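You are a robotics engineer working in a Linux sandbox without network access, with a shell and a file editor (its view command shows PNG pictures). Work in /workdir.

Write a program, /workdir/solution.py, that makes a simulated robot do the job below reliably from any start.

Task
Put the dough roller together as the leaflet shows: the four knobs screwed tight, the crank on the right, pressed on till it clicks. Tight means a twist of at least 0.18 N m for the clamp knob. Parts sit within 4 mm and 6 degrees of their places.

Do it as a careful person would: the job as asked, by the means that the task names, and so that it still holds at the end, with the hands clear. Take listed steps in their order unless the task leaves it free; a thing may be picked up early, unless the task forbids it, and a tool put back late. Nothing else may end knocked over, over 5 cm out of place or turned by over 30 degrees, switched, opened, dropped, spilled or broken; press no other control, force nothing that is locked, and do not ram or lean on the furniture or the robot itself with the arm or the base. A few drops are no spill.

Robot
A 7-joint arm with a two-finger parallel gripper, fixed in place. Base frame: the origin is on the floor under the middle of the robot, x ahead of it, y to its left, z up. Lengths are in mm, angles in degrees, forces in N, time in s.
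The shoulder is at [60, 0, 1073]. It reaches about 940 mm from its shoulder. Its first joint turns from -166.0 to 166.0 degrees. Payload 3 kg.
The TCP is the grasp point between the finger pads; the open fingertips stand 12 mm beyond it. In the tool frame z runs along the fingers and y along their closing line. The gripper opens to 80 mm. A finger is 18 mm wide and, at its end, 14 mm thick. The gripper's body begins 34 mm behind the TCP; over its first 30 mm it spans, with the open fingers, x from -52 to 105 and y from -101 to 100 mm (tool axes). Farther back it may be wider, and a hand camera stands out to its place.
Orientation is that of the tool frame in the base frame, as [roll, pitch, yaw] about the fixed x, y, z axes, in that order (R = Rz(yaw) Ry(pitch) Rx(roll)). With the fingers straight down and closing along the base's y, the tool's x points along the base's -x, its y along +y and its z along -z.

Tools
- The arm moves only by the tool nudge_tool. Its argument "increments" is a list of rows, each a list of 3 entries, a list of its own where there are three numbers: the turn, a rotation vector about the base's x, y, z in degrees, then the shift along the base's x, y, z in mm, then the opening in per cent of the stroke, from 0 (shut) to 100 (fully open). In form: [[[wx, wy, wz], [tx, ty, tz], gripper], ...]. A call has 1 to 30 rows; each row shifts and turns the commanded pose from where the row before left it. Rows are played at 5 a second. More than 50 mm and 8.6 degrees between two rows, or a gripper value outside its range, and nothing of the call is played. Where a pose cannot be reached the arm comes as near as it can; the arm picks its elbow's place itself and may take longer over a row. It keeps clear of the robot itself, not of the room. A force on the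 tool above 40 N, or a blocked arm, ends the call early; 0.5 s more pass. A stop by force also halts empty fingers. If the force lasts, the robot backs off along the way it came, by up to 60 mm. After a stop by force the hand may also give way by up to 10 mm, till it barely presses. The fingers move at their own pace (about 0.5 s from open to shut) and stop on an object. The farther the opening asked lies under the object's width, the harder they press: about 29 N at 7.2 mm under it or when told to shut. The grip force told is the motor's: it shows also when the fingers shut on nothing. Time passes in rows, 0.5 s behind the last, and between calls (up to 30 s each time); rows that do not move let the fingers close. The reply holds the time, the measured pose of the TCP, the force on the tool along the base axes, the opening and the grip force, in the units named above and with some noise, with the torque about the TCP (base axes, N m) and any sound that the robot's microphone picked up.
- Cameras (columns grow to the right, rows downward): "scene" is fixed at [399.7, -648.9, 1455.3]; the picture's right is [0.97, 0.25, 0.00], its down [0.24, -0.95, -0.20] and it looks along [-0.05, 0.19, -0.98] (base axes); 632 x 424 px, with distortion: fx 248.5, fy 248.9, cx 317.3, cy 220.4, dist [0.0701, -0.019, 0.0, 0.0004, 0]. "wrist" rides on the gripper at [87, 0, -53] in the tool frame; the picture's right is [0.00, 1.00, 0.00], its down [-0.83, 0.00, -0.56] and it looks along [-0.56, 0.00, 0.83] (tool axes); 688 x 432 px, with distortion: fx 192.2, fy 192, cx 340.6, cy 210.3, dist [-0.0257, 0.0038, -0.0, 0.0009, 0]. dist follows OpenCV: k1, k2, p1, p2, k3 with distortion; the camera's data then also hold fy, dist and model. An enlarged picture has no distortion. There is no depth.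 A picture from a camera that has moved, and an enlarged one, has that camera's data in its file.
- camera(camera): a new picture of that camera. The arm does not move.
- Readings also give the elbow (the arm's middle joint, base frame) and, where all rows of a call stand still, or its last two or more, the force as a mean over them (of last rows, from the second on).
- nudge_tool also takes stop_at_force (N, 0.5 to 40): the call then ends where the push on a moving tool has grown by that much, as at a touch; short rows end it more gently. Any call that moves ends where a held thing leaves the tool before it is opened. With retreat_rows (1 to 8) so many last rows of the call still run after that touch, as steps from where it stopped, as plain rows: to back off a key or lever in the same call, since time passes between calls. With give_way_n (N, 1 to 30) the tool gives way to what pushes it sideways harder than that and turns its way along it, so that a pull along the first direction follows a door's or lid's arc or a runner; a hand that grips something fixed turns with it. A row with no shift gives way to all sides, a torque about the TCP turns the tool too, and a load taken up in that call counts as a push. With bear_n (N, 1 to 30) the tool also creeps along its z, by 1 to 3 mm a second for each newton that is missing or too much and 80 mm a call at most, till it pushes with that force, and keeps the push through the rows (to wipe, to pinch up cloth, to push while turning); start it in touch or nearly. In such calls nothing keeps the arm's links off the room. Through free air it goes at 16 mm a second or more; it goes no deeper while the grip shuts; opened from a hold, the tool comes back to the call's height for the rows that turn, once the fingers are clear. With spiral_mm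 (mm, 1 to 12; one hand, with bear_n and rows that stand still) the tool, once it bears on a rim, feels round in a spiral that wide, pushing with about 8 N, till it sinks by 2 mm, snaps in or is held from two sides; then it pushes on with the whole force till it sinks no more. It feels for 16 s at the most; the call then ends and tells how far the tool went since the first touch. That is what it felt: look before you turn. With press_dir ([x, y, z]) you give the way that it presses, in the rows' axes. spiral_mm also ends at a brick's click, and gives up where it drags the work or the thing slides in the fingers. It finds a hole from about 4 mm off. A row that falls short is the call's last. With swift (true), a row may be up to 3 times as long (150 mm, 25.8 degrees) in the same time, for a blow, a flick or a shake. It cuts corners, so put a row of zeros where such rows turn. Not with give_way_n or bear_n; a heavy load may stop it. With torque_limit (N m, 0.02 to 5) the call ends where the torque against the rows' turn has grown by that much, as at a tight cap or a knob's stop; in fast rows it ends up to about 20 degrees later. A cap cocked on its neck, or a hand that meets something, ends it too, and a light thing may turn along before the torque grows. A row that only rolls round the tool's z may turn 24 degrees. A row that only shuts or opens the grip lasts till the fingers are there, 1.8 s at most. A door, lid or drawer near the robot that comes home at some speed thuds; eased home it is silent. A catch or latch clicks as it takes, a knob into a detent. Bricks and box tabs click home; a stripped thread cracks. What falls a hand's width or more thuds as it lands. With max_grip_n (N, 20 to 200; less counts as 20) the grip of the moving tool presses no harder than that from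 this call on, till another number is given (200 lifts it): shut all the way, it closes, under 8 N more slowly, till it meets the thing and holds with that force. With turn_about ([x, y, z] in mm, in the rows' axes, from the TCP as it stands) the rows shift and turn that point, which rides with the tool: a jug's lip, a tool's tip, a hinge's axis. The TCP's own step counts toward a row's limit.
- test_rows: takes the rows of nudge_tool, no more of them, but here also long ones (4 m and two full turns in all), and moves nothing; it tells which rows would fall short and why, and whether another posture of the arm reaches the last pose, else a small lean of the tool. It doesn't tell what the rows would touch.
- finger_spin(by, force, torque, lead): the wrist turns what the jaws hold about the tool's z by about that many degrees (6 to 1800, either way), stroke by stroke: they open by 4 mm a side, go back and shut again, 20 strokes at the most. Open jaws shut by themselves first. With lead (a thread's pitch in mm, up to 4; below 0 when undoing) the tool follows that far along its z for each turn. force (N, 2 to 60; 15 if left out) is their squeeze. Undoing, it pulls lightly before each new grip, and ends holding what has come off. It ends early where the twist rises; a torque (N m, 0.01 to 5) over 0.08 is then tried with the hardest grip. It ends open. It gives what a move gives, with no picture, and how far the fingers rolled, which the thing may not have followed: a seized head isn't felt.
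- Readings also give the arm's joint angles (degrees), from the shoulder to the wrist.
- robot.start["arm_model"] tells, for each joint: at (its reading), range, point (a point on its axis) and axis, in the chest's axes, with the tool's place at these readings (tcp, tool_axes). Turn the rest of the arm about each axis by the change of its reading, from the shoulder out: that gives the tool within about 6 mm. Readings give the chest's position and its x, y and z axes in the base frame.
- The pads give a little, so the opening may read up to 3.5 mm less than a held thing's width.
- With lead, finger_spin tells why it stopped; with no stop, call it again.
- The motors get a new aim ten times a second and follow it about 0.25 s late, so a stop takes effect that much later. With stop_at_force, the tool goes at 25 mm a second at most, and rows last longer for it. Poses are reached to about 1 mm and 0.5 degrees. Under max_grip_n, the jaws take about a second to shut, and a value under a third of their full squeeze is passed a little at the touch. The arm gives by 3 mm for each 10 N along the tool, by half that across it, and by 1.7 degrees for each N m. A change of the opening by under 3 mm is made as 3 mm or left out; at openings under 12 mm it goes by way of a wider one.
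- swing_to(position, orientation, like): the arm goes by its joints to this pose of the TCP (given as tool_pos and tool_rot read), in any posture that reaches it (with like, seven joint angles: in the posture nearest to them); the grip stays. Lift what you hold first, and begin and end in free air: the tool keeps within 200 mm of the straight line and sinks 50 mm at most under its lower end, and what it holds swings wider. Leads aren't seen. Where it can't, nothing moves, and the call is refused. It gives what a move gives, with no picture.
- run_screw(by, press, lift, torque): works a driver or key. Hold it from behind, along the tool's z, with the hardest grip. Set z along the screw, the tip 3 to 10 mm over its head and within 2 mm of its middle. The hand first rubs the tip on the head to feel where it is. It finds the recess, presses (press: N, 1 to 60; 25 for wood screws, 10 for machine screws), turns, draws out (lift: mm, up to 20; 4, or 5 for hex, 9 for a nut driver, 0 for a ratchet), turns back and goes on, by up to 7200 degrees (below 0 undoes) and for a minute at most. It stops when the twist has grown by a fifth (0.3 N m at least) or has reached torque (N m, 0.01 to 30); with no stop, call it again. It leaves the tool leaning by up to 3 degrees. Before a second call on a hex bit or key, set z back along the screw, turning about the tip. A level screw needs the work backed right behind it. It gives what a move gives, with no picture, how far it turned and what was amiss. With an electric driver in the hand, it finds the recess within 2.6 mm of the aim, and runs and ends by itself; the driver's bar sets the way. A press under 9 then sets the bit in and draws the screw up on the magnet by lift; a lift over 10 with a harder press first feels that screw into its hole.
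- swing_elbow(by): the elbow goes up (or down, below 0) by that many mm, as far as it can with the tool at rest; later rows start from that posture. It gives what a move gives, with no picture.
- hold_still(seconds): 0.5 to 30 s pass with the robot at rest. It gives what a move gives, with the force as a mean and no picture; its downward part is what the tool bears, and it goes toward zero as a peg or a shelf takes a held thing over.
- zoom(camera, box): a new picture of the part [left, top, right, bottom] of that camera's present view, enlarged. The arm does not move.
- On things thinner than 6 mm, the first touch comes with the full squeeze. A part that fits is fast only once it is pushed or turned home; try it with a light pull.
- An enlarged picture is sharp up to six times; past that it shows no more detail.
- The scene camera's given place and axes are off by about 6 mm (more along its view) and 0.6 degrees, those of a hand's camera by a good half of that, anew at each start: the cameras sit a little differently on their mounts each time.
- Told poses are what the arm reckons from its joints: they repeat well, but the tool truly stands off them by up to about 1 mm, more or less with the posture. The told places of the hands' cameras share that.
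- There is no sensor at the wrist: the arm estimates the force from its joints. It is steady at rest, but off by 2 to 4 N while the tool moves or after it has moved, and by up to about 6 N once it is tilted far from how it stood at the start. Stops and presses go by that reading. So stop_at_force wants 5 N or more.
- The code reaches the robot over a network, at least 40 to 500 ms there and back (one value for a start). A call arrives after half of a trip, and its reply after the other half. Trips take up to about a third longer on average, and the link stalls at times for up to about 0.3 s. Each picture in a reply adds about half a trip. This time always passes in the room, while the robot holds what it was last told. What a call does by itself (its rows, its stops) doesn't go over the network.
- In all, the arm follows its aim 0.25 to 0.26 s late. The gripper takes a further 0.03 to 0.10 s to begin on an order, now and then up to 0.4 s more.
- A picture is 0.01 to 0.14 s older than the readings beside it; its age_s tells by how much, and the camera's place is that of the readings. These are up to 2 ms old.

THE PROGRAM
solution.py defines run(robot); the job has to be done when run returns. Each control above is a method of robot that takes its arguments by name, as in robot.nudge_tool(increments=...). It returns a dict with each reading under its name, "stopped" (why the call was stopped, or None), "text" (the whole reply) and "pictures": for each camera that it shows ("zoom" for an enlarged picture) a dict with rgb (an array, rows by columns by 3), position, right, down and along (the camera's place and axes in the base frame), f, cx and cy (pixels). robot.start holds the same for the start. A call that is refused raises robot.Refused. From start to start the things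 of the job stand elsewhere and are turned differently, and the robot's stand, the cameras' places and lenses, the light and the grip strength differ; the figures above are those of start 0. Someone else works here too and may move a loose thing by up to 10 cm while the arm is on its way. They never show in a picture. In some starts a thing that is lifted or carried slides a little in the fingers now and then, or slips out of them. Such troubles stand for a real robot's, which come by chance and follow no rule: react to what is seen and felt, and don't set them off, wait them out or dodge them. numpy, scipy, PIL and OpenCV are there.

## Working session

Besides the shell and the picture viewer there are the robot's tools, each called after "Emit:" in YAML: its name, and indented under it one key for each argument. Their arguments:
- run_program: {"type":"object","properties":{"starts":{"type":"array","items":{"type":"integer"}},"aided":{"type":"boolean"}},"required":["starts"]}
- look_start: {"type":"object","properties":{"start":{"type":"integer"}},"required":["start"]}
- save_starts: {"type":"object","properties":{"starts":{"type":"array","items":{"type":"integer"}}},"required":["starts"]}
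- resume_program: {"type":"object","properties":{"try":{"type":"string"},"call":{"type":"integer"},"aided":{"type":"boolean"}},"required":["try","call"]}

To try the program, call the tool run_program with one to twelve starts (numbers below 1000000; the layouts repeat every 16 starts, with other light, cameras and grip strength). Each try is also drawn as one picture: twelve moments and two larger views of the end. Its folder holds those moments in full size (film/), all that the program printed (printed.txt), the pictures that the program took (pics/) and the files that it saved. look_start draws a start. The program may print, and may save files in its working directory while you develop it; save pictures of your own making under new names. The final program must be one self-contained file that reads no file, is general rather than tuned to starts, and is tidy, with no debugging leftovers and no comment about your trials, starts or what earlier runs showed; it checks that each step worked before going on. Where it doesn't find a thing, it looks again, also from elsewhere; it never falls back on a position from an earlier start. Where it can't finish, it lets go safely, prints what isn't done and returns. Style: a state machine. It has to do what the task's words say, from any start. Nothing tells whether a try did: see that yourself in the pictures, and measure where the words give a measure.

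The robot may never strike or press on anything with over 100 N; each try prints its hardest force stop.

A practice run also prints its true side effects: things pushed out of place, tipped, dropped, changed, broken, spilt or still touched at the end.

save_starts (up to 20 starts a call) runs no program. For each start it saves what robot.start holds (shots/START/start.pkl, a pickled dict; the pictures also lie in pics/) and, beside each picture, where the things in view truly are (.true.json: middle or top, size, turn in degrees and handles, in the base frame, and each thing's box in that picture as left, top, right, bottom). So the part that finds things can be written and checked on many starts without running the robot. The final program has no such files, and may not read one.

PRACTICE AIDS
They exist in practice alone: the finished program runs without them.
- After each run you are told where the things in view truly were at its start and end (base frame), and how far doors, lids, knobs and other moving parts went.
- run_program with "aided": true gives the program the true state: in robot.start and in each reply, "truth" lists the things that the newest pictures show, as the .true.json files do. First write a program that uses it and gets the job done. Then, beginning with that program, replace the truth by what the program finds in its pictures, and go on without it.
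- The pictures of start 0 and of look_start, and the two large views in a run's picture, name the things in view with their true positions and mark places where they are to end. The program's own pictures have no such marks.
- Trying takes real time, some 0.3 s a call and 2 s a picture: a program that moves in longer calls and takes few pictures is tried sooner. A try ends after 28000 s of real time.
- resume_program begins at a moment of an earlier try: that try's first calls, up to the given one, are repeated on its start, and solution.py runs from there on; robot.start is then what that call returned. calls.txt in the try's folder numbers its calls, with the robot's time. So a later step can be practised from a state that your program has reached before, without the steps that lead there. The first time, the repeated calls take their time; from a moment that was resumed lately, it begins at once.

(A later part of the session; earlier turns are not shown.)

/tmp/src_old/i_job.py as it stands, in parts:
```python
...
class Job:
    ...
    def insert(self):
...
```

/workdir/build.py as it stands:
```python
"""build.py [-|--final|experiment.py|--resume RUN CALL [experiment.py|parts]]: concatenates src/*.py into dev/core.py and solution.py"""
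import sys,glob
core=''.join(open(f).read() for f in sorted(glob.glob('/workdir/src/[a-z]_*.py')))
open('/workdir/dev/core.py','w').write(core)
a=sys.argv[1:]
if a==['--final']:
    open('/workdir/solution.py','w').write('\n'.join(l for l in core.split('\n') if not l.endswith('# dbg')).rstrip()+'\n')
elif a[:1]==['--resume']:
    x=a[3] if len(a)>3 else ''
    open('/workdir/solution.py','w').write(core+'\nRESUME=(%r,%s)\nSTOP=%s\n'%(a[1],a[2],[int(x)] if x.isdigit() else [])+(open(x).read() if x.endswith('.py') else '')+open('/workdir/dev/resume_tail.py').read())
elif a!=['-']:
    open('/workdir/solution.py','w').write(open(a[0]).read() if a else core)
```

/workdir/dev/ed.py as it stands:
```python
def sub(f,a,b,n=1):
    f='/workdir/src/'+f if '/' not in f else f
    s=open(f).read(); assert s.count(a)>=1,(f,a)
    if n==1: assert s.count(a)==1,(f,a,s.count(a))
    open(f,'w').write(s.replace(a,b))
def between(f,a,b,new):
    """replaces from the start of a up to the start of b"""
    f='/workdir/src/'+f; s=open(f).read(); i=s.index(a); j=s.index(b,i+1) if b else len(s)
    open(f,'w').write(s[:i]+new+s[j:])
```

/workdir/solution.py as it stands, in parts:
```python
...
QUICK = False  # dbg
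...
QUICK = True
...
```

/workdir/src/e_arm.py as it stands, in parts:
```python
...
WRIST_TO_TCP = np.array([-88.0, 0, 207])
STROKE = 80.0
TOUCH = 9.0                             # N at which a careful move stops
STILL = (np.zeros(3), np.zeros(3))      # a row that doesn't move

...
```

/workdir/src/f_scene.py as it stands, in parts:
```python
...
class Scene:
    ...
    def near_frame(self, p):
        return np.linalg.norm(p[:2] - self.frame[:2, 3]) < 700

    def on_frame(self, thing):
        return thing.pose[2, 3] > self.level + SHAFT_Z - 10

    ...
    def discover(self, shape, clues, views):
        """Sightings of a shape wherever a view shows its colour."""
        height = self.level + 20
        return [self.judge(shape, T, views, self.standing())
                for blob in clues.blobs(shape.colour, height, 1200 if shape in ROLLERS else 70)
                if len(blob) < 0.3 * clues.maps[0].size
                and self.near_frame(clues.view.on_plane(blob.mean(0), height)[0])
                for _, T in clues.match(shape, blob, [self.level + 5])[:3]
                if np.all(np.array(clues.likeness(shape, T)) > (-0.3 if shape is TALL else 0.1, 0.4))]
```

Emit:
run_program:
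  starts: [56,59]
  aided: true

```text
start 56: the program ran to its end; ended at 1099 s after 647 calls; force stops 0; side effects: none; picture: runs/052_start56/film.png
truly, at the start (base frame, mm): roller frame middle [127.0, 584.0, 812.0], turned 164.0 degrees; drive roller middle [-100.0, 590.0, 768.0], turned -12.0 degrees; plain roller middle [-180.0, 599.0, 768.0], turned -12.0 degrees; tall bearing block middle [485.0, 716.0, 769.0], turned -155.0 degrees; top bearing block middle [377.0, 496.0, 758.0], turned -166.0 degrees; tall bearing block middle [372.0, 676.0, 769.0], turned -65.0 degrees; top bearing block middle [412.0, 581.0, 758.0], turned 63.0 degrees; clamp knob middle [481.0, 505.0, 758.0], turned -2.0 degrees; clamp knob middle [535.0, 504.0, 758.0], turned -2.0 degrees; clamp knob middle [490.0, 607.0, 758.0], turned 81.0 degrees; clamp knob middle [537.0, 562.0, 758.0], turned -2.0 degrees; crank middle [550.0, 675.0, 755.0], turned -100.0 degrees; roller cradle middle [-140.0, 600.0, 747.0], turned -12.0 degrees
truly, at the end (base frame, mm): roller frame middle [127.0, 584.0, 812.0], turned 165.0 degrees; drive roller middle [119.0, 586.0, 815.0], turned -105.0 degrees; plain roller middle [126.0, 584.0, 857.0], turned -105.0 degrees; tall bearing block middle [212.0, 560.0, 836.0], turned -15.0 degrees; top bearing block middle [212.0, 561.0, 867.0], turned -15.0 degrees; tall bearing block middle [42.0, 607.0, 836.0], turned -15.0 degrees; top bearing block middle [42.0, 607.0, 867.0], turned 165.0 degrees; clamp knob middle [219.0, 587.0, 893.0], turned 90.0 degrees; clamp knob middle [205.0, 534.0, 893.0], turned -14.0 degrees; clamp knob middle [35.0, 581.0, 893.0], turned 74.0 degrees; clamp knob middle [49.0, 633.0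, 887.0], turned -176.0 degrees; crank middle [-6.0, 619.0, 788.0], turned -105.0 degrees; leaflet middle [222.0, 993.0, 873.0], turned -1.0 degrees; roller cradle middle [-140.0, 600.0, 747.0], turned -12.0 degrees
Setback: the drive roller isn't home
Setback: the drive roller sits badly
Setback: the tall block isn't home
Setback: the plain roller isn't home
Setback: the plain roller sits badly
Setback: the top block isn't home
Setback: the top block sits badly
Setback: there is no view of the knob
Setback: the knob isn't home
Setback: the crank isn't home
The dough roller is assembled.
cpu 159 wall 1332

start 59: the program ran to its end; ended at 1467 s after 680 calls; force stops 0; side effects: none; picture: runs/052_start59/film.png
truly, at the start (base frame, mm): roller frame middle [242.0, 550.0, 812.0], turned 19.0 degrees; drive roller middle [101.0, 817.0, 768.0], turned -29.0 degrees; plain roller middle [27.0, 847.0, 768.0], turned -29.0 degrees; tall bearing block middle [477.0, 515.0, 769.0], turned -9.0 degrees; top bearing block middle [375.0, 403.0, 758.0], turned -45.0 degrees; tall bearing block middle [499.0, 449.0, 769.0], turned -45.0 degrees; top bearing block middle [448.0, 383.0, 758.0], turned 83.0 degrees; clamp knob middle [425.0, 303.0, 758.0], turned -45.0 degrees; clamp knob middle [483.0, 288.0, 758.0], turned 127.0 degrees; clamp knob middle [524.0, 404.0, 758.0], turned -19.0 degrees; clamp knob middle [594.0, 328.0, 750.0], turned -145.0 degrees; crank middle [613.0, 411.0, 759.0], turned 130.0 degrees
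truly, at the end (base frame, mm): roller frame middle [242.0, 550.0, 812.0], turned 20.0 degrees; drive roller middle [249.0, 553.0, 815.0], turned 110.0 degrees; plain roller middle [242.0, 551.0, 857.0], turned -70.0 degrees; tall bearing block middle [159.0, 521.0, 836.0], turned 20.0 degrees; top bearing block middle [325.0, 580.0, 867.0], turned -161.0 degrees; tall bearing block middle [325.0, 580.0, 836.0], turned -160.0 degrees; top bearing block middle [159.0, 520.0, 867.0], turned -160.0 degrees; clamp knob middle [316.0, 605.0, 893.0], turned 102.0 degrees; clamp knob middle [334.0, 554.0, 887.0], turned 85.0 degrees; clamp knob middle [150.0, 546.0, 893.0], turned -133.0 degrees; clamp knob middle [168.0, 495.0, 893.0], turned 110.0 degrees; crank middle [370.0, 602.0, 788.0], turned 110.0 degrees; leaflet middle [573.0, 827.0, 873.0], turned -51.0 degrees; roller cradle middle [67.0, 837.0, 747.0], turned -29.0 degrees
Setback: the drive roller isn't home
Setback: the drive roller sits badly
Setback: the tall block isn't home
Setback: the plain roller isn't home
Setback: the plain roller sits badly
Setback: the top block isn't home
Setback: the top block sits badly
Setback: the knob isn't home
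Setback: the fingers didn't close on the knob
Setback: the knob didn't catch the thread
Setback: the crank isn't home
The dough roller is assembled.
cpu 167 wall 1779
```

```bash
cd /workdir; grep -n "seen knob\|SETBACK there is no view\|STATE \(search\|survey\)\|calibrated" runs/052_start56/log.txt | cut -c1-140 | head -40; grep -h -B3 "didn't catch" runs/052_start59/log.txt
```

```text
3:STATE survey 11.00 cpu 12 wall 23
18:calibrated [126.5 584.7 740.4 | -0.0 -0.0 164.5] [4.0 1.2 -2.8 | 0.1 -0.2 -0.0] s0.88/m3006/n5 err(-0.5 0.7 0.4)
23:  seen knob [489.3 607.6 758.4 | -0.4 -0.3 -9.2] s0.88/m170/n3 0.73 err(-0.7 0.6 0.4)
24:  seen knob [480.6 506.0 758.4 | 0.4 -0.2 -1.0] s0.79/m89/n2 0.58 err(-0.4 1.0 0.4)
25:  seen knob [536.3 562.4 758.0 | -0.4 -0.3 -1.4] s0.86/m106/n2 0.67 err(-0.7 0.4 -0.0)
26:  seen knob [535.0 504.4 757.6 | 0.7 -0.0 -0.6] s0.83/m100/n2 0.66 err(-0.0 0.4 -0.4)
155:  seen knob [489.0 607.7 758.2 | -0.6 1.0 -9.6] s0.84/m54/n1 0.96 err(-1.0 0.7 0.2)
205:  seen knob [489.6 607.6 758.2 | -0.0 0.2 -9.5] s0.91/m52/n1 0.95 err(-0.4 0.6 0.2)
329:  seen knob [489.3 607.2 757.2 | 0.4 -0.4 -19.4] s0.84/m52/n1 0.63 err(-0.7 0.2 -0.8)
330:  seen knob [-13.5 1218.0 757.8 | 92.6 -69.9 88.2] s0.92/m27/n1 0.89 err(-503.5 611.0 -0.2)
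331:  seen knob [536.3 561.6 757.3 | -0.3 -0.5 -0.8] s0.79/m44/n1 0.66 err(-0.7 -0.4 -0.7)
332:  seen knob [480.6 505.3 758.1 | 0.6 -1.3 8.4] s0.76/m41/n1 0.75 err(-0.4 0.3 0.1)
380:  seen knob [480.8 505.6 758.3 | 0.4 0.5 -1.5] s0.88/m84/n2 0.97 err(-0.2 0.6 0.3)
499:  seen knob [489.0 607.5 758.9 | 0.1 -0.4 -9.6] s0.85/m85/n2 0.89 err(-1.0 0.5 0.9)
500:  seen knob [480.7 505.6 758.4 | -0.2 -0.0 -1.7] s0.81/m47/n1 0.86 err(-0.3 0.6 0.4)
546:SETBACK there is no view of the knob
556:  seen knob [480.1 505.6 758.1 | -0.0 0.1 -1.2] s0.84/m106/n2 0.62 err(-0.9 0.6 0.1)
557:  seen knob [535.8 562.2 758.2 | 0.1 -0.6 -1.6] s0.85/m103/n2 0.95 err(-1.2 0.2 0.2)
558:  seen knob [488.7 607.8 758.0 | 1.4 -0.2 -10.0] s0.85/m90/n2 0.96 err(-1.3 0.8 0.0)
559:  seen knob [534.1 504.1 758.0 | 0.1 -0.0 -1.3] s0.89/m112/n2 0.69 err(-0.9 0.1 -0.0)
623:  seen knob [480.4 505.7 758.5 | 0.5 -0.8 -2.0] s0.83/m98/n2 0.89 err(-0.6 0.7 0.5)
624:  seen knob [534.6 504.2 758.4 | 0.1 -1.1 -2.1] s0.78/m85/n2 0.91 err(-0.4 0.2 0.4)
625:  seen knob [489.1 607.7 758.8 | -0.1 -0.1 -9.4] s0.85/m56/n1 0.96 err(-0.9 0.7 0.8)
668:  seen knob [534.6 504.2 758.6 | 0.6 -1.0 -2.5] s0.84/m101/n2 0.91 err(-0.4 0.2 0.6)
712:  seen knob [489.6 607.8 758.1 | -0.1 0.7 -9.1] s0.93/m122/n2 0.94 err(-0.4 0.8 0.1)
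  pressed 1.08 (-0.32 1.14 4.08) (0.30 -0.10 7.80) None
  turned -0.02 (0.77 1.26 2.98) (2.40 -0.20 6.30)
  pulled 3.10 (0.10 0.80 -1.70)
SETBACK the knob didn't catch the thread
```

```bash
cd /workdir; cat > /tmp/e.py <<'EOF'
import sys; sys.path.insert(0,'/workdir/dev')
from ed import *
sub('e_arm.py','STROKE = 80.0\n','STROKE = 80.0\nREACH = 1000.0                          # from the middle of the base\n')
sub('f_scene.py','''    def on_frame(self''','''    def within_reach(self, p):
        return self.near_frame(p) and np.linalg.norm(p[:2]) < REACH

    def on_frame(self''')
sub('f_scene.py','and self.near_frame(clues.view','and self.within_reach(clues.view')
EOF
python3 /tmp/e.py; python3 build.py --final; python3 dev/lint.py; python3 -c "import solution"; grep -c "dbg\|QUICK\|stress\|FAKE" solution.py; cp solution.py dev/final_v5.py
```

```text
long lines []
undefined set()
open/dbg []
0
```

Emit:
run_program:
  starts: [64,65,66,67,68,69,70,71]

```text
start 64: the program ran to its end; ended at 1375 s after 524 calls; force stops 0; side effects: none; picture: runs/053_start64/film.png
truly, at the start (base frame, mm): roller frame middle [440.0, -440.0, 812.0], turned -34.0 degrees; drive roller middle [698.0, -292.0, 768.0], turned -124.0 degrees; plain roller middle [735.0, -221.0, 768.0], turned -124.0 degrees; tall bearing block middle [345.0, -602.0, 769.0], turned 80.0 degrees; top bearing block middle [274.0, -528.0, 758.0], turned -141.0 degrees; tall bearing block middle [352.0, -728.0, 769.0], turned 115.0 degrees; top bearing block middle [225.0, -552.0, 758.0], turned -105.0 degrees; clamp knob middle [197.0, -602.0, 758.0], turned -135.0 degrees; clamp knob middle [159.0, -640.0, 758.0], turned -135.0 degrees; clamp knob middle [273.0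, -651.0, 758.0], turned -180.0 degrees; clamp knob middle [200.0, -681.0, 758.0], turned -135.0 degrees; crank middle [241.0, -718.0, 759.0], turned 149.0 degrees
truly, at the end (base frame, mm): roller frame middle [440.0, -440.0, 812.0], turned -34.0 degrees; drive roller middle [447.0, -444.0, 815.0], turned 56.0 degrees; plain roller middle [441.0, -441.0, 857.0], turned 56.0 degrees; tall bearing block middle [368.0, -391.0, 836.0], turned 146.0 degrees; top bearing block middle [513.0, -490.0, 867.0], turned 146.0 degrees; tall bearing block middle [513.0, -489.0, 836.0], turned 146.0 degrees; top bearing block middle [367.0, -390.0, 867.0], turned -34.0 degrees; clamp knob middle [528.0, -467.0, 887.0], turned 156.0 degrees; clamp knob middle [382.0, -368.0, 887.0], turned 29.0 degrees; clamp knob middle [498.0, -511.0, 887.0], turned -30.0 degrees; clamp knob middle [352.0, -413.0, 887.0], turned -49.0 degrees; crank middle [556.0, -515.0, 788.0], turned 56.0 degrees; leaflet middle [841.0, -607.0, 873.0], turned -135.0 degrees; parts board middle [283.0, -651.0, 751.0], turned -135.0 degrees
truly, parts that move: kitchen light switch slides from 0 (shut) to 4 (open) mm: -0 at the start, -0 to -0 on the way, -0 at the end
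The dough roller is assembled.

start 65: the program ran to its end; ended at 1426 s after 549 calls; force stops 0; side effects: none; picture: runs/053_start65/film.png
truly, at the start (base frame, mm): roller frame middle [152.0, 430.0, 812.0], turned -19.0 degrees; drive roller middle [-149.0, 499.0, 768.0], turned 15.0 degrees; plain roller middle [-224.0, 470.0, 768.0], turned 15.0 degrees; tall bearing block middle [388.0, 593.0, 761.0], turned 84.0 degrees; top bearing block middle [443.0, 506.0, 758.0], turned 25.0 degrees; tall bearing block middle [338.0, 481.0, 769.0], turned 143.0 degrees; top bearing block middle [384.0, 381.0, 758.0], turned 167.0 degrees; clamp knob middle [446.0, 358.0, 758.0], turned 4.0 degrees; clamp knob middle [513.0, 341.0, 758.0], turned -72.0 degrees; clamp knob middle [438.0, 431.0, 758.0], turned -95.0 degrees; clamp knob middle [496.0, 420.0, 758.0], turned 4.0 degrees; crank middle [532.0, 549.0, 752.0], turned 135.0 degrees; parts board middle [413.0, 451.0, 751.0], turned 4.0 degrees
truly, at the end (base frame, mm): roller frame middle [152.0, 430.0, 812.0], turned -18.0 degrees; drive roller middle [160.0, 428.0, 815.0], turned 72.0 degrees; plain roller middle [151.0, 430.0, 857.0], turned -108.0 degrees; tall bearing block middle [236.0, 402.0, 836.0], turned -18.0 degrees; top bearing block middle [69.0, 457.0, 867.0], turned 162.0 degrees; tall bearing block middle [69.0, 458.0, 836.0], turned 162.0 degrees; top bearing block middle [235.0, 402.0, 867.0], turned 162.0 degrees; clamp knob middle [77.0, 483.0, 887.0], turned 127.0 degrees; clamp knob middle [244.0, 428.0, 887.0], turned 33.0 degrees; clamp knob middle [60.0, 432.0, 887.0], turned 178.0 degrees; clamp knob middle [227.0, 377.0, 887.0], turned 12.0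 degrees; crank middle [283.0, 387.0, 788.0], turned -110.0 degrees; leaflet middle [43.0, 839.0, 873.0], turned -2.0 degrees; parts board middle [413.0, 451.0, 751.0], turned 4.0 degrees
truly, parts that move: kitchen light switch slides from 0 (shut) to 4 (open) mm: -0 at the start, -0 to -0 on the way, -0 at the end
Setback: the knob didn't catch the thread
The dough roller is assembled.

start 66: the program ran to its end; ended at 1605 s after 548 calls; force stops 0; side effects: none; picture: runs/053_start66/film.png
truly, at the start (base frame, mm): roller frame middle [440.0, 429.0, 812.0], turned -48.0 degrees; drive roller middle [312.0, 633.0, 768.0], turned -42.0 degrees; plain roller middle [246.0, 679.0, 768.0], turned -42.0 degrees; tall bearing block middle [745.0, 264.0, 769.0], turned -44.0 degrees; top bearing block middle [587.0, 262.0, 758.0], turned -45.0 degrees; tall bearing block middle [774.0, 368.0, 766.0], turned -15.0 degrees; top bearing block middle [645.0, 327.0, 758.0], turned -95.0 degrees; clamp knob middle [640.0, 134.0, 758.0], turned -126.0 degrees; clamp knob middle [708.0, 130.0, 758.0], turned -91.0 degrees; clamp knob middle [699.0, 283.0, 758.0], turned -82.0 degrees; clamp knob middle [759.0, 147.0, 750.0], turned 48.0 degrees; crank middle [808.0, 252.0, 759.0], turned -127.0 degrees; parts board middle [686.0, 248.0, 751.0], turned -45.0 degrees
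truly, at the end (base frame, mm): roller frame middle [440.0, 428.0, 812.0], turned -48.0 degrees; drive roller middle [445.0, 423.0, 815.0], turned 42.0 degrees; plain roller middle [439.0, 429.0, 857.0], turned -138.0 degrees; tall bearing block middle [381.0, 494.0, 836.0], turned 132.0 degrees; top bearing block middle [381.0, 494.0, 867.0], turned -48.0 degrees; tall bearing block middle [499.0, 363.0, 836.0], turned -48.0 degrees; top bearing block middle [499.0, 363.0, 867.0], turned 132.0 degrees; clamp knob middle [361.0, 475.0, 887.0], turned -135.0 degrees; clamp knob middle [519.0, 381.0, 887.0], turned -178.0 degrees; clamp knob middle [401.0, 512.0, 887.0], turned -10.0 degrees; clamp knob middle [479.0, 345.0, 887.0], turned -144.0 degrees; crank middle [535.0, 329.0, 788.0], turned 42.0 degrees; leaflet middle [749.0, 740.0, 873.0], turned -45.0 degrees; roller cradle middle [283.0, 660.0, 747.0], turned -42.0 degrees; parts board middle [686.0, 248.0, 751.0], turned -45.0 degrees
truly, parts that move: kitchen light switch slides from 0 (shut) to 4 (open) mm: -0 at the start, -0 to -0 on the way, -0 at the end
Setback: the top block isn't home
The dough roller is assembled.

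start 67: the program ran to its end; ended at 1565 s after 527 calls; force stops 0; side effects: none; picture: runs/053_start67/film.png
truly, at the start (base frame, mm): roller frame middle [559.0, 29.0, 812.0], turned 114.0 degrees; drive roller middle [601.0, 306.0, 768.0], turned -86.0 degrees; plain roller middle [587.0, 385.0, 768.0], turned -86.0 degrees; tall bearing block middle [761.0, -219.0, 765.0], turned 142.0 degrees; top bearing block middle [550.0, -180.0, 758.0], turned -90.0 degrees; tall bearing block middle [701.0, -295.0, 769.0], turned 83.0 degrees; top bearing block middle [570.0, -239.0, 758.0], turned -75.0 degrees; clamp knob middle [515.0, -286.0, 758.0], turned -90.0 degrees; clamp knob middle [515.0, -340.0, 758.0], turned -90.0 degrees; clamp knob middle [573.0, -286.0, 758.0], turned -90.0 degrees; clamp knob middle [573.0, -340.0, 758.0], turned -90.0 degrees; crank middle [727.0, -359.0, 755.0], turned -122.0 degrees; parts board middle [610.0, -260.0, 751.0], turned -90.0 degrees
truly, at the end (base frame, mm): roller frame middle [559.0, 29.0, 812.0], turned 114.0 degrees; drive roller middle [555.0, 36.0, 815.0], turned -156.0 degrees; plain roller middle [559.0, 28.0, 857.0], turned -156.0 degrees; tall bearing block middle [523.0, 110.0, 836.0], turned 114.0 degrees; top bearing block middle [523.0, 109.0, 867.0], turned 114.0 degrees; tall bearing block middle [595.0, -52.0, 836.0], turned 114.0 degrees; top bearing block middle [595.0, -52.0, 867.0], turned -65.0 degrees; clamp knob middle [498.0, 98.0, 887.0], turned 160.0 degrees; clamp knob middle [548.0, 120.0, 887.0], turned -48.0 degrees; clamp knob middle [569.0, -63.0, 887.0], turned -95.0 degrees; clamp knob middle [619.0, -41.0, 887.0], turned -3.0 degrees; crank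 middle [500.0, 153.0, 788.0], turned -156.0 degrees; leaflet middle [996.0, 68.0, 873.0], turned -84.0 degrees; parts board middle [610.0, -260.0, 751.0], turned -90.0 degrees; roller cradle middle [599.0, 347.0, 747.0], turned -86.0 degrees
truly, parts that move: kitchen light switch slides from 0 (shut) to 4 (open) mm: -0 at the start, -0 to -0 on the way, -0 at the end
The dough roller is assembled.

start 68: the program ran to its end; ended at 1431 s after 514 calls; force stops 0; side effects: none; picture: runs/053_start68/film.png
truly, at the start (base frame, mm): roller frame middle [359.0, 354.0, 812.0], turned -49.0 degrees; drive roller middle [185.0, 587.0, 768.0], turned -55.0 degrees; plain roller middle [132.0, 648.0, 768.0], turned -55.0 degrees; tall bearing block middle [575.0, 250.0, 769.0], turned 70.0 degrees; top bearing block middle [478.0, 228.0, 758.0], turned -41.0 degrees; tall bearing block middle [652.0, 319.0, 769.0], turned -164.0 degrees; top bearing block middle [520.0, 192.0, 758.0], turned -41.0 degrees; clamp knob middle [544.0, 121.0, 758.0], turned -40.0 degrees; clamp knob middle [577.0, 97.0, 758.0], turned -41.0 degrees; clamp knob middle [586.0, 172.0, 758.0], turned -124.0 degrees; clamp knob middle [661.0, 168.0, 758.0], turned 45.0 degrees; crank middle [674.0, 204.0, 757.0], turned -12.0 degrees; parts board middle [578.0, 221.0, 751.0], turned -41.0 degrees
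truly, at the end (base frame, mm): roller frame middle [358.0, 353.0, 812.0], turned -49.0 degrees; drive roller middle [363.0, 348.0, 815.0], turned 41.0 degrees; plain roller middle [358.0, 355.0, 857.0], turned 41.0 degrees; tall bearing block middle [301.0, 420.0, 836.0], turned -49.0 degrees; top bearing block middle [416.0, 287.0, 867.0], turned -50.0 degrees; tall bearing block middle [416.0, 287.0, 836.0], turned -49.0 degrees; top bearing block middle [301.0, 420.0, 867.0], turned -49.0 degrees; clamp knob middle [280.0, 403.0, 887.0], turned -148.0 degrees; clamp knob middle [321.0, 438.0, 887.0], turned -137.0 degrees; clamp knob middle [436.0, 304.0, 887.0], turned -139.0 degrees; clamp knob middle [395.0, 269.0, 887.0], turned -147.0 degrees; crank middle [450.0, 251.0, 788.0], turned 41.0 degrees; parts board middle [578.0, 221.0, 751.0], turned -41.0 degrees; leaflet middle [566.0, 778.0, 873.0], turned -48.0 degrees
truly, parts that move: kitchen light switch slides from 0 (shut) to 4 (open) mm: -0 at the start, -0 to -0 on the way, -0 at the end
The dough roller is assembled.

start 69: the program ran to its end; ended at 1351 s after 523 calls; force stops 1, the hardest at 41 N; side effects: none; picture: runs/053_start69/film.png
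truly, at the start (base frame, mm): roller frame middle [620.0, -30.0, 812.0], turned -97.0 degrees; drive roller middle [595.0, 193.0, 768.0], turned -82.0 degrees; plain roller middle [574.0, 271.0, 768.0], turned -82.0 degrees; tall bearing block middle [697.0, -266.0, 769.0], turned -95.0 degrees; top bearing block middle [556.0, -296.0, 758.0], turned -82.0 degrees; tall bearing block middle [658.0, -377.0, 769.0], turned 33.0 degrees; top bearing block middle [618.0, -267.0, 758.0], turned -176.0 degrees; clamp knob middle [509.0, -350.0, 758.0], turned 3.0 degrees; clamp knob middle [515.0, -440.0, 758.0], turned -90.0 degrees; clamp knob middle [573.0, -386.0, 758.0], turned -90.0 degrees; clamp knob middle [625.0, -454.0, 758.0], turned 33.0 degrees; crank middle [720.0, -443.0, 756.0], turned -121.0 degrees; parts board middle [610.0, -360.0, 751.0], turned -90.0 degrees
truly, at the end (base frame, mm): roller frame middle [619.0, -30.0, 812.0], turned -96.0 degrees; drive roller middle [618.0, -38.0, 815.0], turned -6.0 degrees; plain roller middle [620.0, -29.0, 857.0], turned 174.0 degrees; tall bearing block middle [610.0, -118.0, 836.0], turned -96.0 degrees; top bearing block middle [610.0, -118.0, 867.0], turned -96.0 degrees; tall bearing block middle [628.0, 57.0, 836.0], turned -96.0 degrees; top bearing block middle [628.0, 58.0, 867.0], turned 84.0 degrees; clamp knob middle [601.0, 60.0, 887.0], turned 162.0 degrees; clamp knob middle [655.0, 55.0, 887.0], turned -81.0 degrees; clamp knob middle [583.0, -115.0, 887.0], turned 110.0 degrees; clamp knob middle [637.0, -120.0, 887.0], turned -78.0 degrees; crank middle [608.0, -167.0, 788.0], turned -6.0 degrees; leaflet middle [978.0, -88.0, 873.0], turned -90.0 degrees; roller cradle middle [590.0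, 233.0, 747.0], turned -82.0 degrees
The dough roller is assembled.

start 70: the program ran to its end; ended at 1475 s after 513 calls; force stops 0; side effects: none; picture: runs/053_start70/film.png
truly, at the start (base frame, mm): roller frame middle [460.0, -390.0, 812.0], turned -158.0 degrees; drive roller middle [670.0, -260.0, 768.0], turned -133.0 degrees; plain roller middle [717.0, -195.0, 768.0], turned -133.0 degrees; tall bearing block middle [240.0, -657.0, 769.0], turned 40.0 degrees; top bearing block middle [290.0, -530.0, 758.0], turned -96.0 degrees; tall bearing block middle [327.0, -752.0, 765.0], turned 90.0 degrees; top bearing block middle [223.0, -555.0, 758.0], turned -135.0 degrees; clamp knob middle [162.0, -566.0, 758.0], turned -135.0 degrees; clamp knob middle [114.0, -610.0, 758.0], turned -56.0 degrees; clamp knob middle [289.0, -637.0, 758.0], turned 106.0 degrees; clamp knob middle [165.0, -646.0, 758.0], turned -135.0 degrees; crank middle [235.0, -709.0, 784.0], turned -45.0 degrees; parts board middle [247.0, -615.0, 751.0], turned -135.0 degrees
truly, at the end (base frame, mm): roller frame middle [459.0, -389.0, 812.0], turned -158.0 degrees; drive roller middle [452.0, -392.0, 815.0], turned -68.0 degrees; plain roller middle [460.0, -389.0, 857.0], turned 112.0 degrees; tall bearing block middle [541.0, -357.0, 836.0], turned -158.0 degrees; top bearing block middle [541.0, -357.0, 867.0], turned 22.0 degrees; tall bearing block middle [377.0, -422.0, 836.0], turned -158.0 degrees; top bearing block middle [378.0, -422.0, 867.0], turned -158.0 degrees; clamp knob middle [551.0, -382.0, 887.0], turned -171.0 degrees; clamp knob middle [367.0, -397.0, 887.0], turned 95.0 degrees; clamp knob middle [531.0, -332.0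, 887.0], turned 27.0 degrees; clamp knob middle [387.0, -447.0, 887.0], turned -51.0 degrees; crank middle [331.0, -441.0, 788.0], turned -68.0 degrees; leaflet middle [800.0, -594.0, 873.0], turned -141.0 degrees; roller cradle middle [698.0, -231.0, 747.0], turned -132.0 degrees
truly, parts that move: kitchen light switch slides from 0 (shut) to 4 (open) mm: -0 at the start, -0 to -0 on the way, -0 at the end
The dough roller is assembled.

start 71: the program ran to its end; ended at 2508 s after 946 calls; force stops 0; side effects: none; picture: runs/053_start71/film.png
truly, at the start (base frame, mm): roller frame middle [519.0, -430.0, 812.0], turned 51.0 degrees; drive roller middle [735.0, -265.0, 768.0], turned -140.0 degrees; plain roller middle [790.0, -206.0, 768.0], turned -140.0 degrees; tall bearing block middle [421.0, -605.0, 769.0], turned -56.0 degrees; top bearing block middle [368.0, -552.0, 758.0], turned -135.0 degrees; tall bearing block middle [488.0, -748.0, 748.0], turned -136.0 degrees; top bearing block middle [329.0, -590.0, 758.0], turned -135.0 degrees; clamp knob middle [268.0, -602.0, 758.0], turned -135.0 degrees; clamp knob middle [202.0, -638.0, 758.0], turned -16.0 degrees; clamp knob middle [309.0, -643.0, 758.0], turned -135.0 degrees; clamp knob middle [237.0, -707.0, 750.0], turned -57.0 degrees; crank middle [301.0, -778.0, 752.0], turned -11.0 degrees; parts board middle [354.0, -651.0, 751.0], turned -135.0 degrees
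truly, at the end (base frame, mm): roller frame middle [519.0, -429.0, 812.0], turned 51.0 degrees; drive roller middle [524.0, -422.0, 815.0], turned -39.0 degrees; plain roller middle [519.0, -430.0, 857.0], turned -39.0 degrees; tall bearing block middle [464.0, -498.0, 836.0], turned 51.0 degrees; top bearing block middle [574.0, -361.0, 867.0], turned 51.0 degrees; tall bearing block middle [574.0, -361.0, 836.0], turned -129.0 degrees; top bearing block middle [464.0, -498.0, 867.0], turned -129.0 degrees; clamp knob middle [484.0, -515.0, 887.0], turned -176.0 degrees; clamp knob middle [442.0, -481.0, 887.0], turned 105.0 degrees; clamp knob middle [595.0, -378.0, 887.0], turned -175.0 degrees; clamp knob middle [553.0, -344.0, 887.0], turned -17.0 degrees; crank middle [220.0, -78.0, 56.0], turned -142.0 degrees; leaflet middle [917.0, -633.0, 873.0], turned -143.0 degrees; parts board middle [354.0, -651.0, 751.0], turned -135.0 degrees; roller cradle middle [766.0, -240.0, 747.0], turned -140.0 degrees
truly, parts that move: kitchen light switch slides from 0 (shut) to 4 (open) mm: -0 at the start, -0 to -0 on the way, -0 at the end
Setback: there is no way to take the tall block
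Setback: there is no way to take the tall block
Setback: there is no way to take the tall block
Setback: there is no way to take the tall block
Setback: there is no way to take the tall block
Setback: there is no way to take the tall block
Setback: there is no way to take the tall block
Setback: there is no free way
Setback: there is no free way
Setback: there is no free way
Setback: there is no free way
Setback: the top block has slipped out of the fingers
Setback: the knob has moved
Setback: the knob didn't catch the thread
Setback: the knob didn't catch the thread
Setback: the crank has slipped out of the fingers
Setback: no crank is to be seen
Setback: no crank is to be seen
Setback: no crank is to be seen
Setback: no crank is to be seen
Not done: fitting 1 x crank.
```

```bash
cd /workdir && ls && wc -l src/*.py solution.py && ls runs/053_start71 && cat runs/053_start71/printed.txt
```

```text
build.py
dev
mont.py
pics
runs
shots
solution.py
src
start0
   284 src/a_geometry.py
   301 src/b_parts.py
   183 src/c_vision.py
   137 src/d_search.py
   209 src/e_arm.py
   228 src/f_scene.py
   234 src/g_plan.py
   169 src/h_pilot.py
   496 src/i_job.py
    75 src/z_debug.py
  2202 solution.py
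  4518 total
calls.txt
film
film.png
pics
printed.txt
solution.py
Setback: there is no way to take the tall block
Setback: there is no way to take the tall block
Setback: there is no way to take the tall block
Setback: there is no way to take the tall block
Setback: there is no way to take the tall block
Setback: there is no way to take the tall block
Setback: there is no way to take the tall block
Setback: there is no free way
Setback: there is no free way
Setback: there is no free way
Setback: there is no free way
Setback: the top block has slipped out of the fingers
Setback: the knob has moved
Setback: the knob didn't catch the thread
Setback: the knob didn't catch the thread
Setback: the crank has slipped out of the fingers
Setback: no crank is to be seen
Setback: no crank is to be seen
Setback: no crank is to be seen
Setback: no crank is to be seen
Not done: fitting 1 x crank.
```

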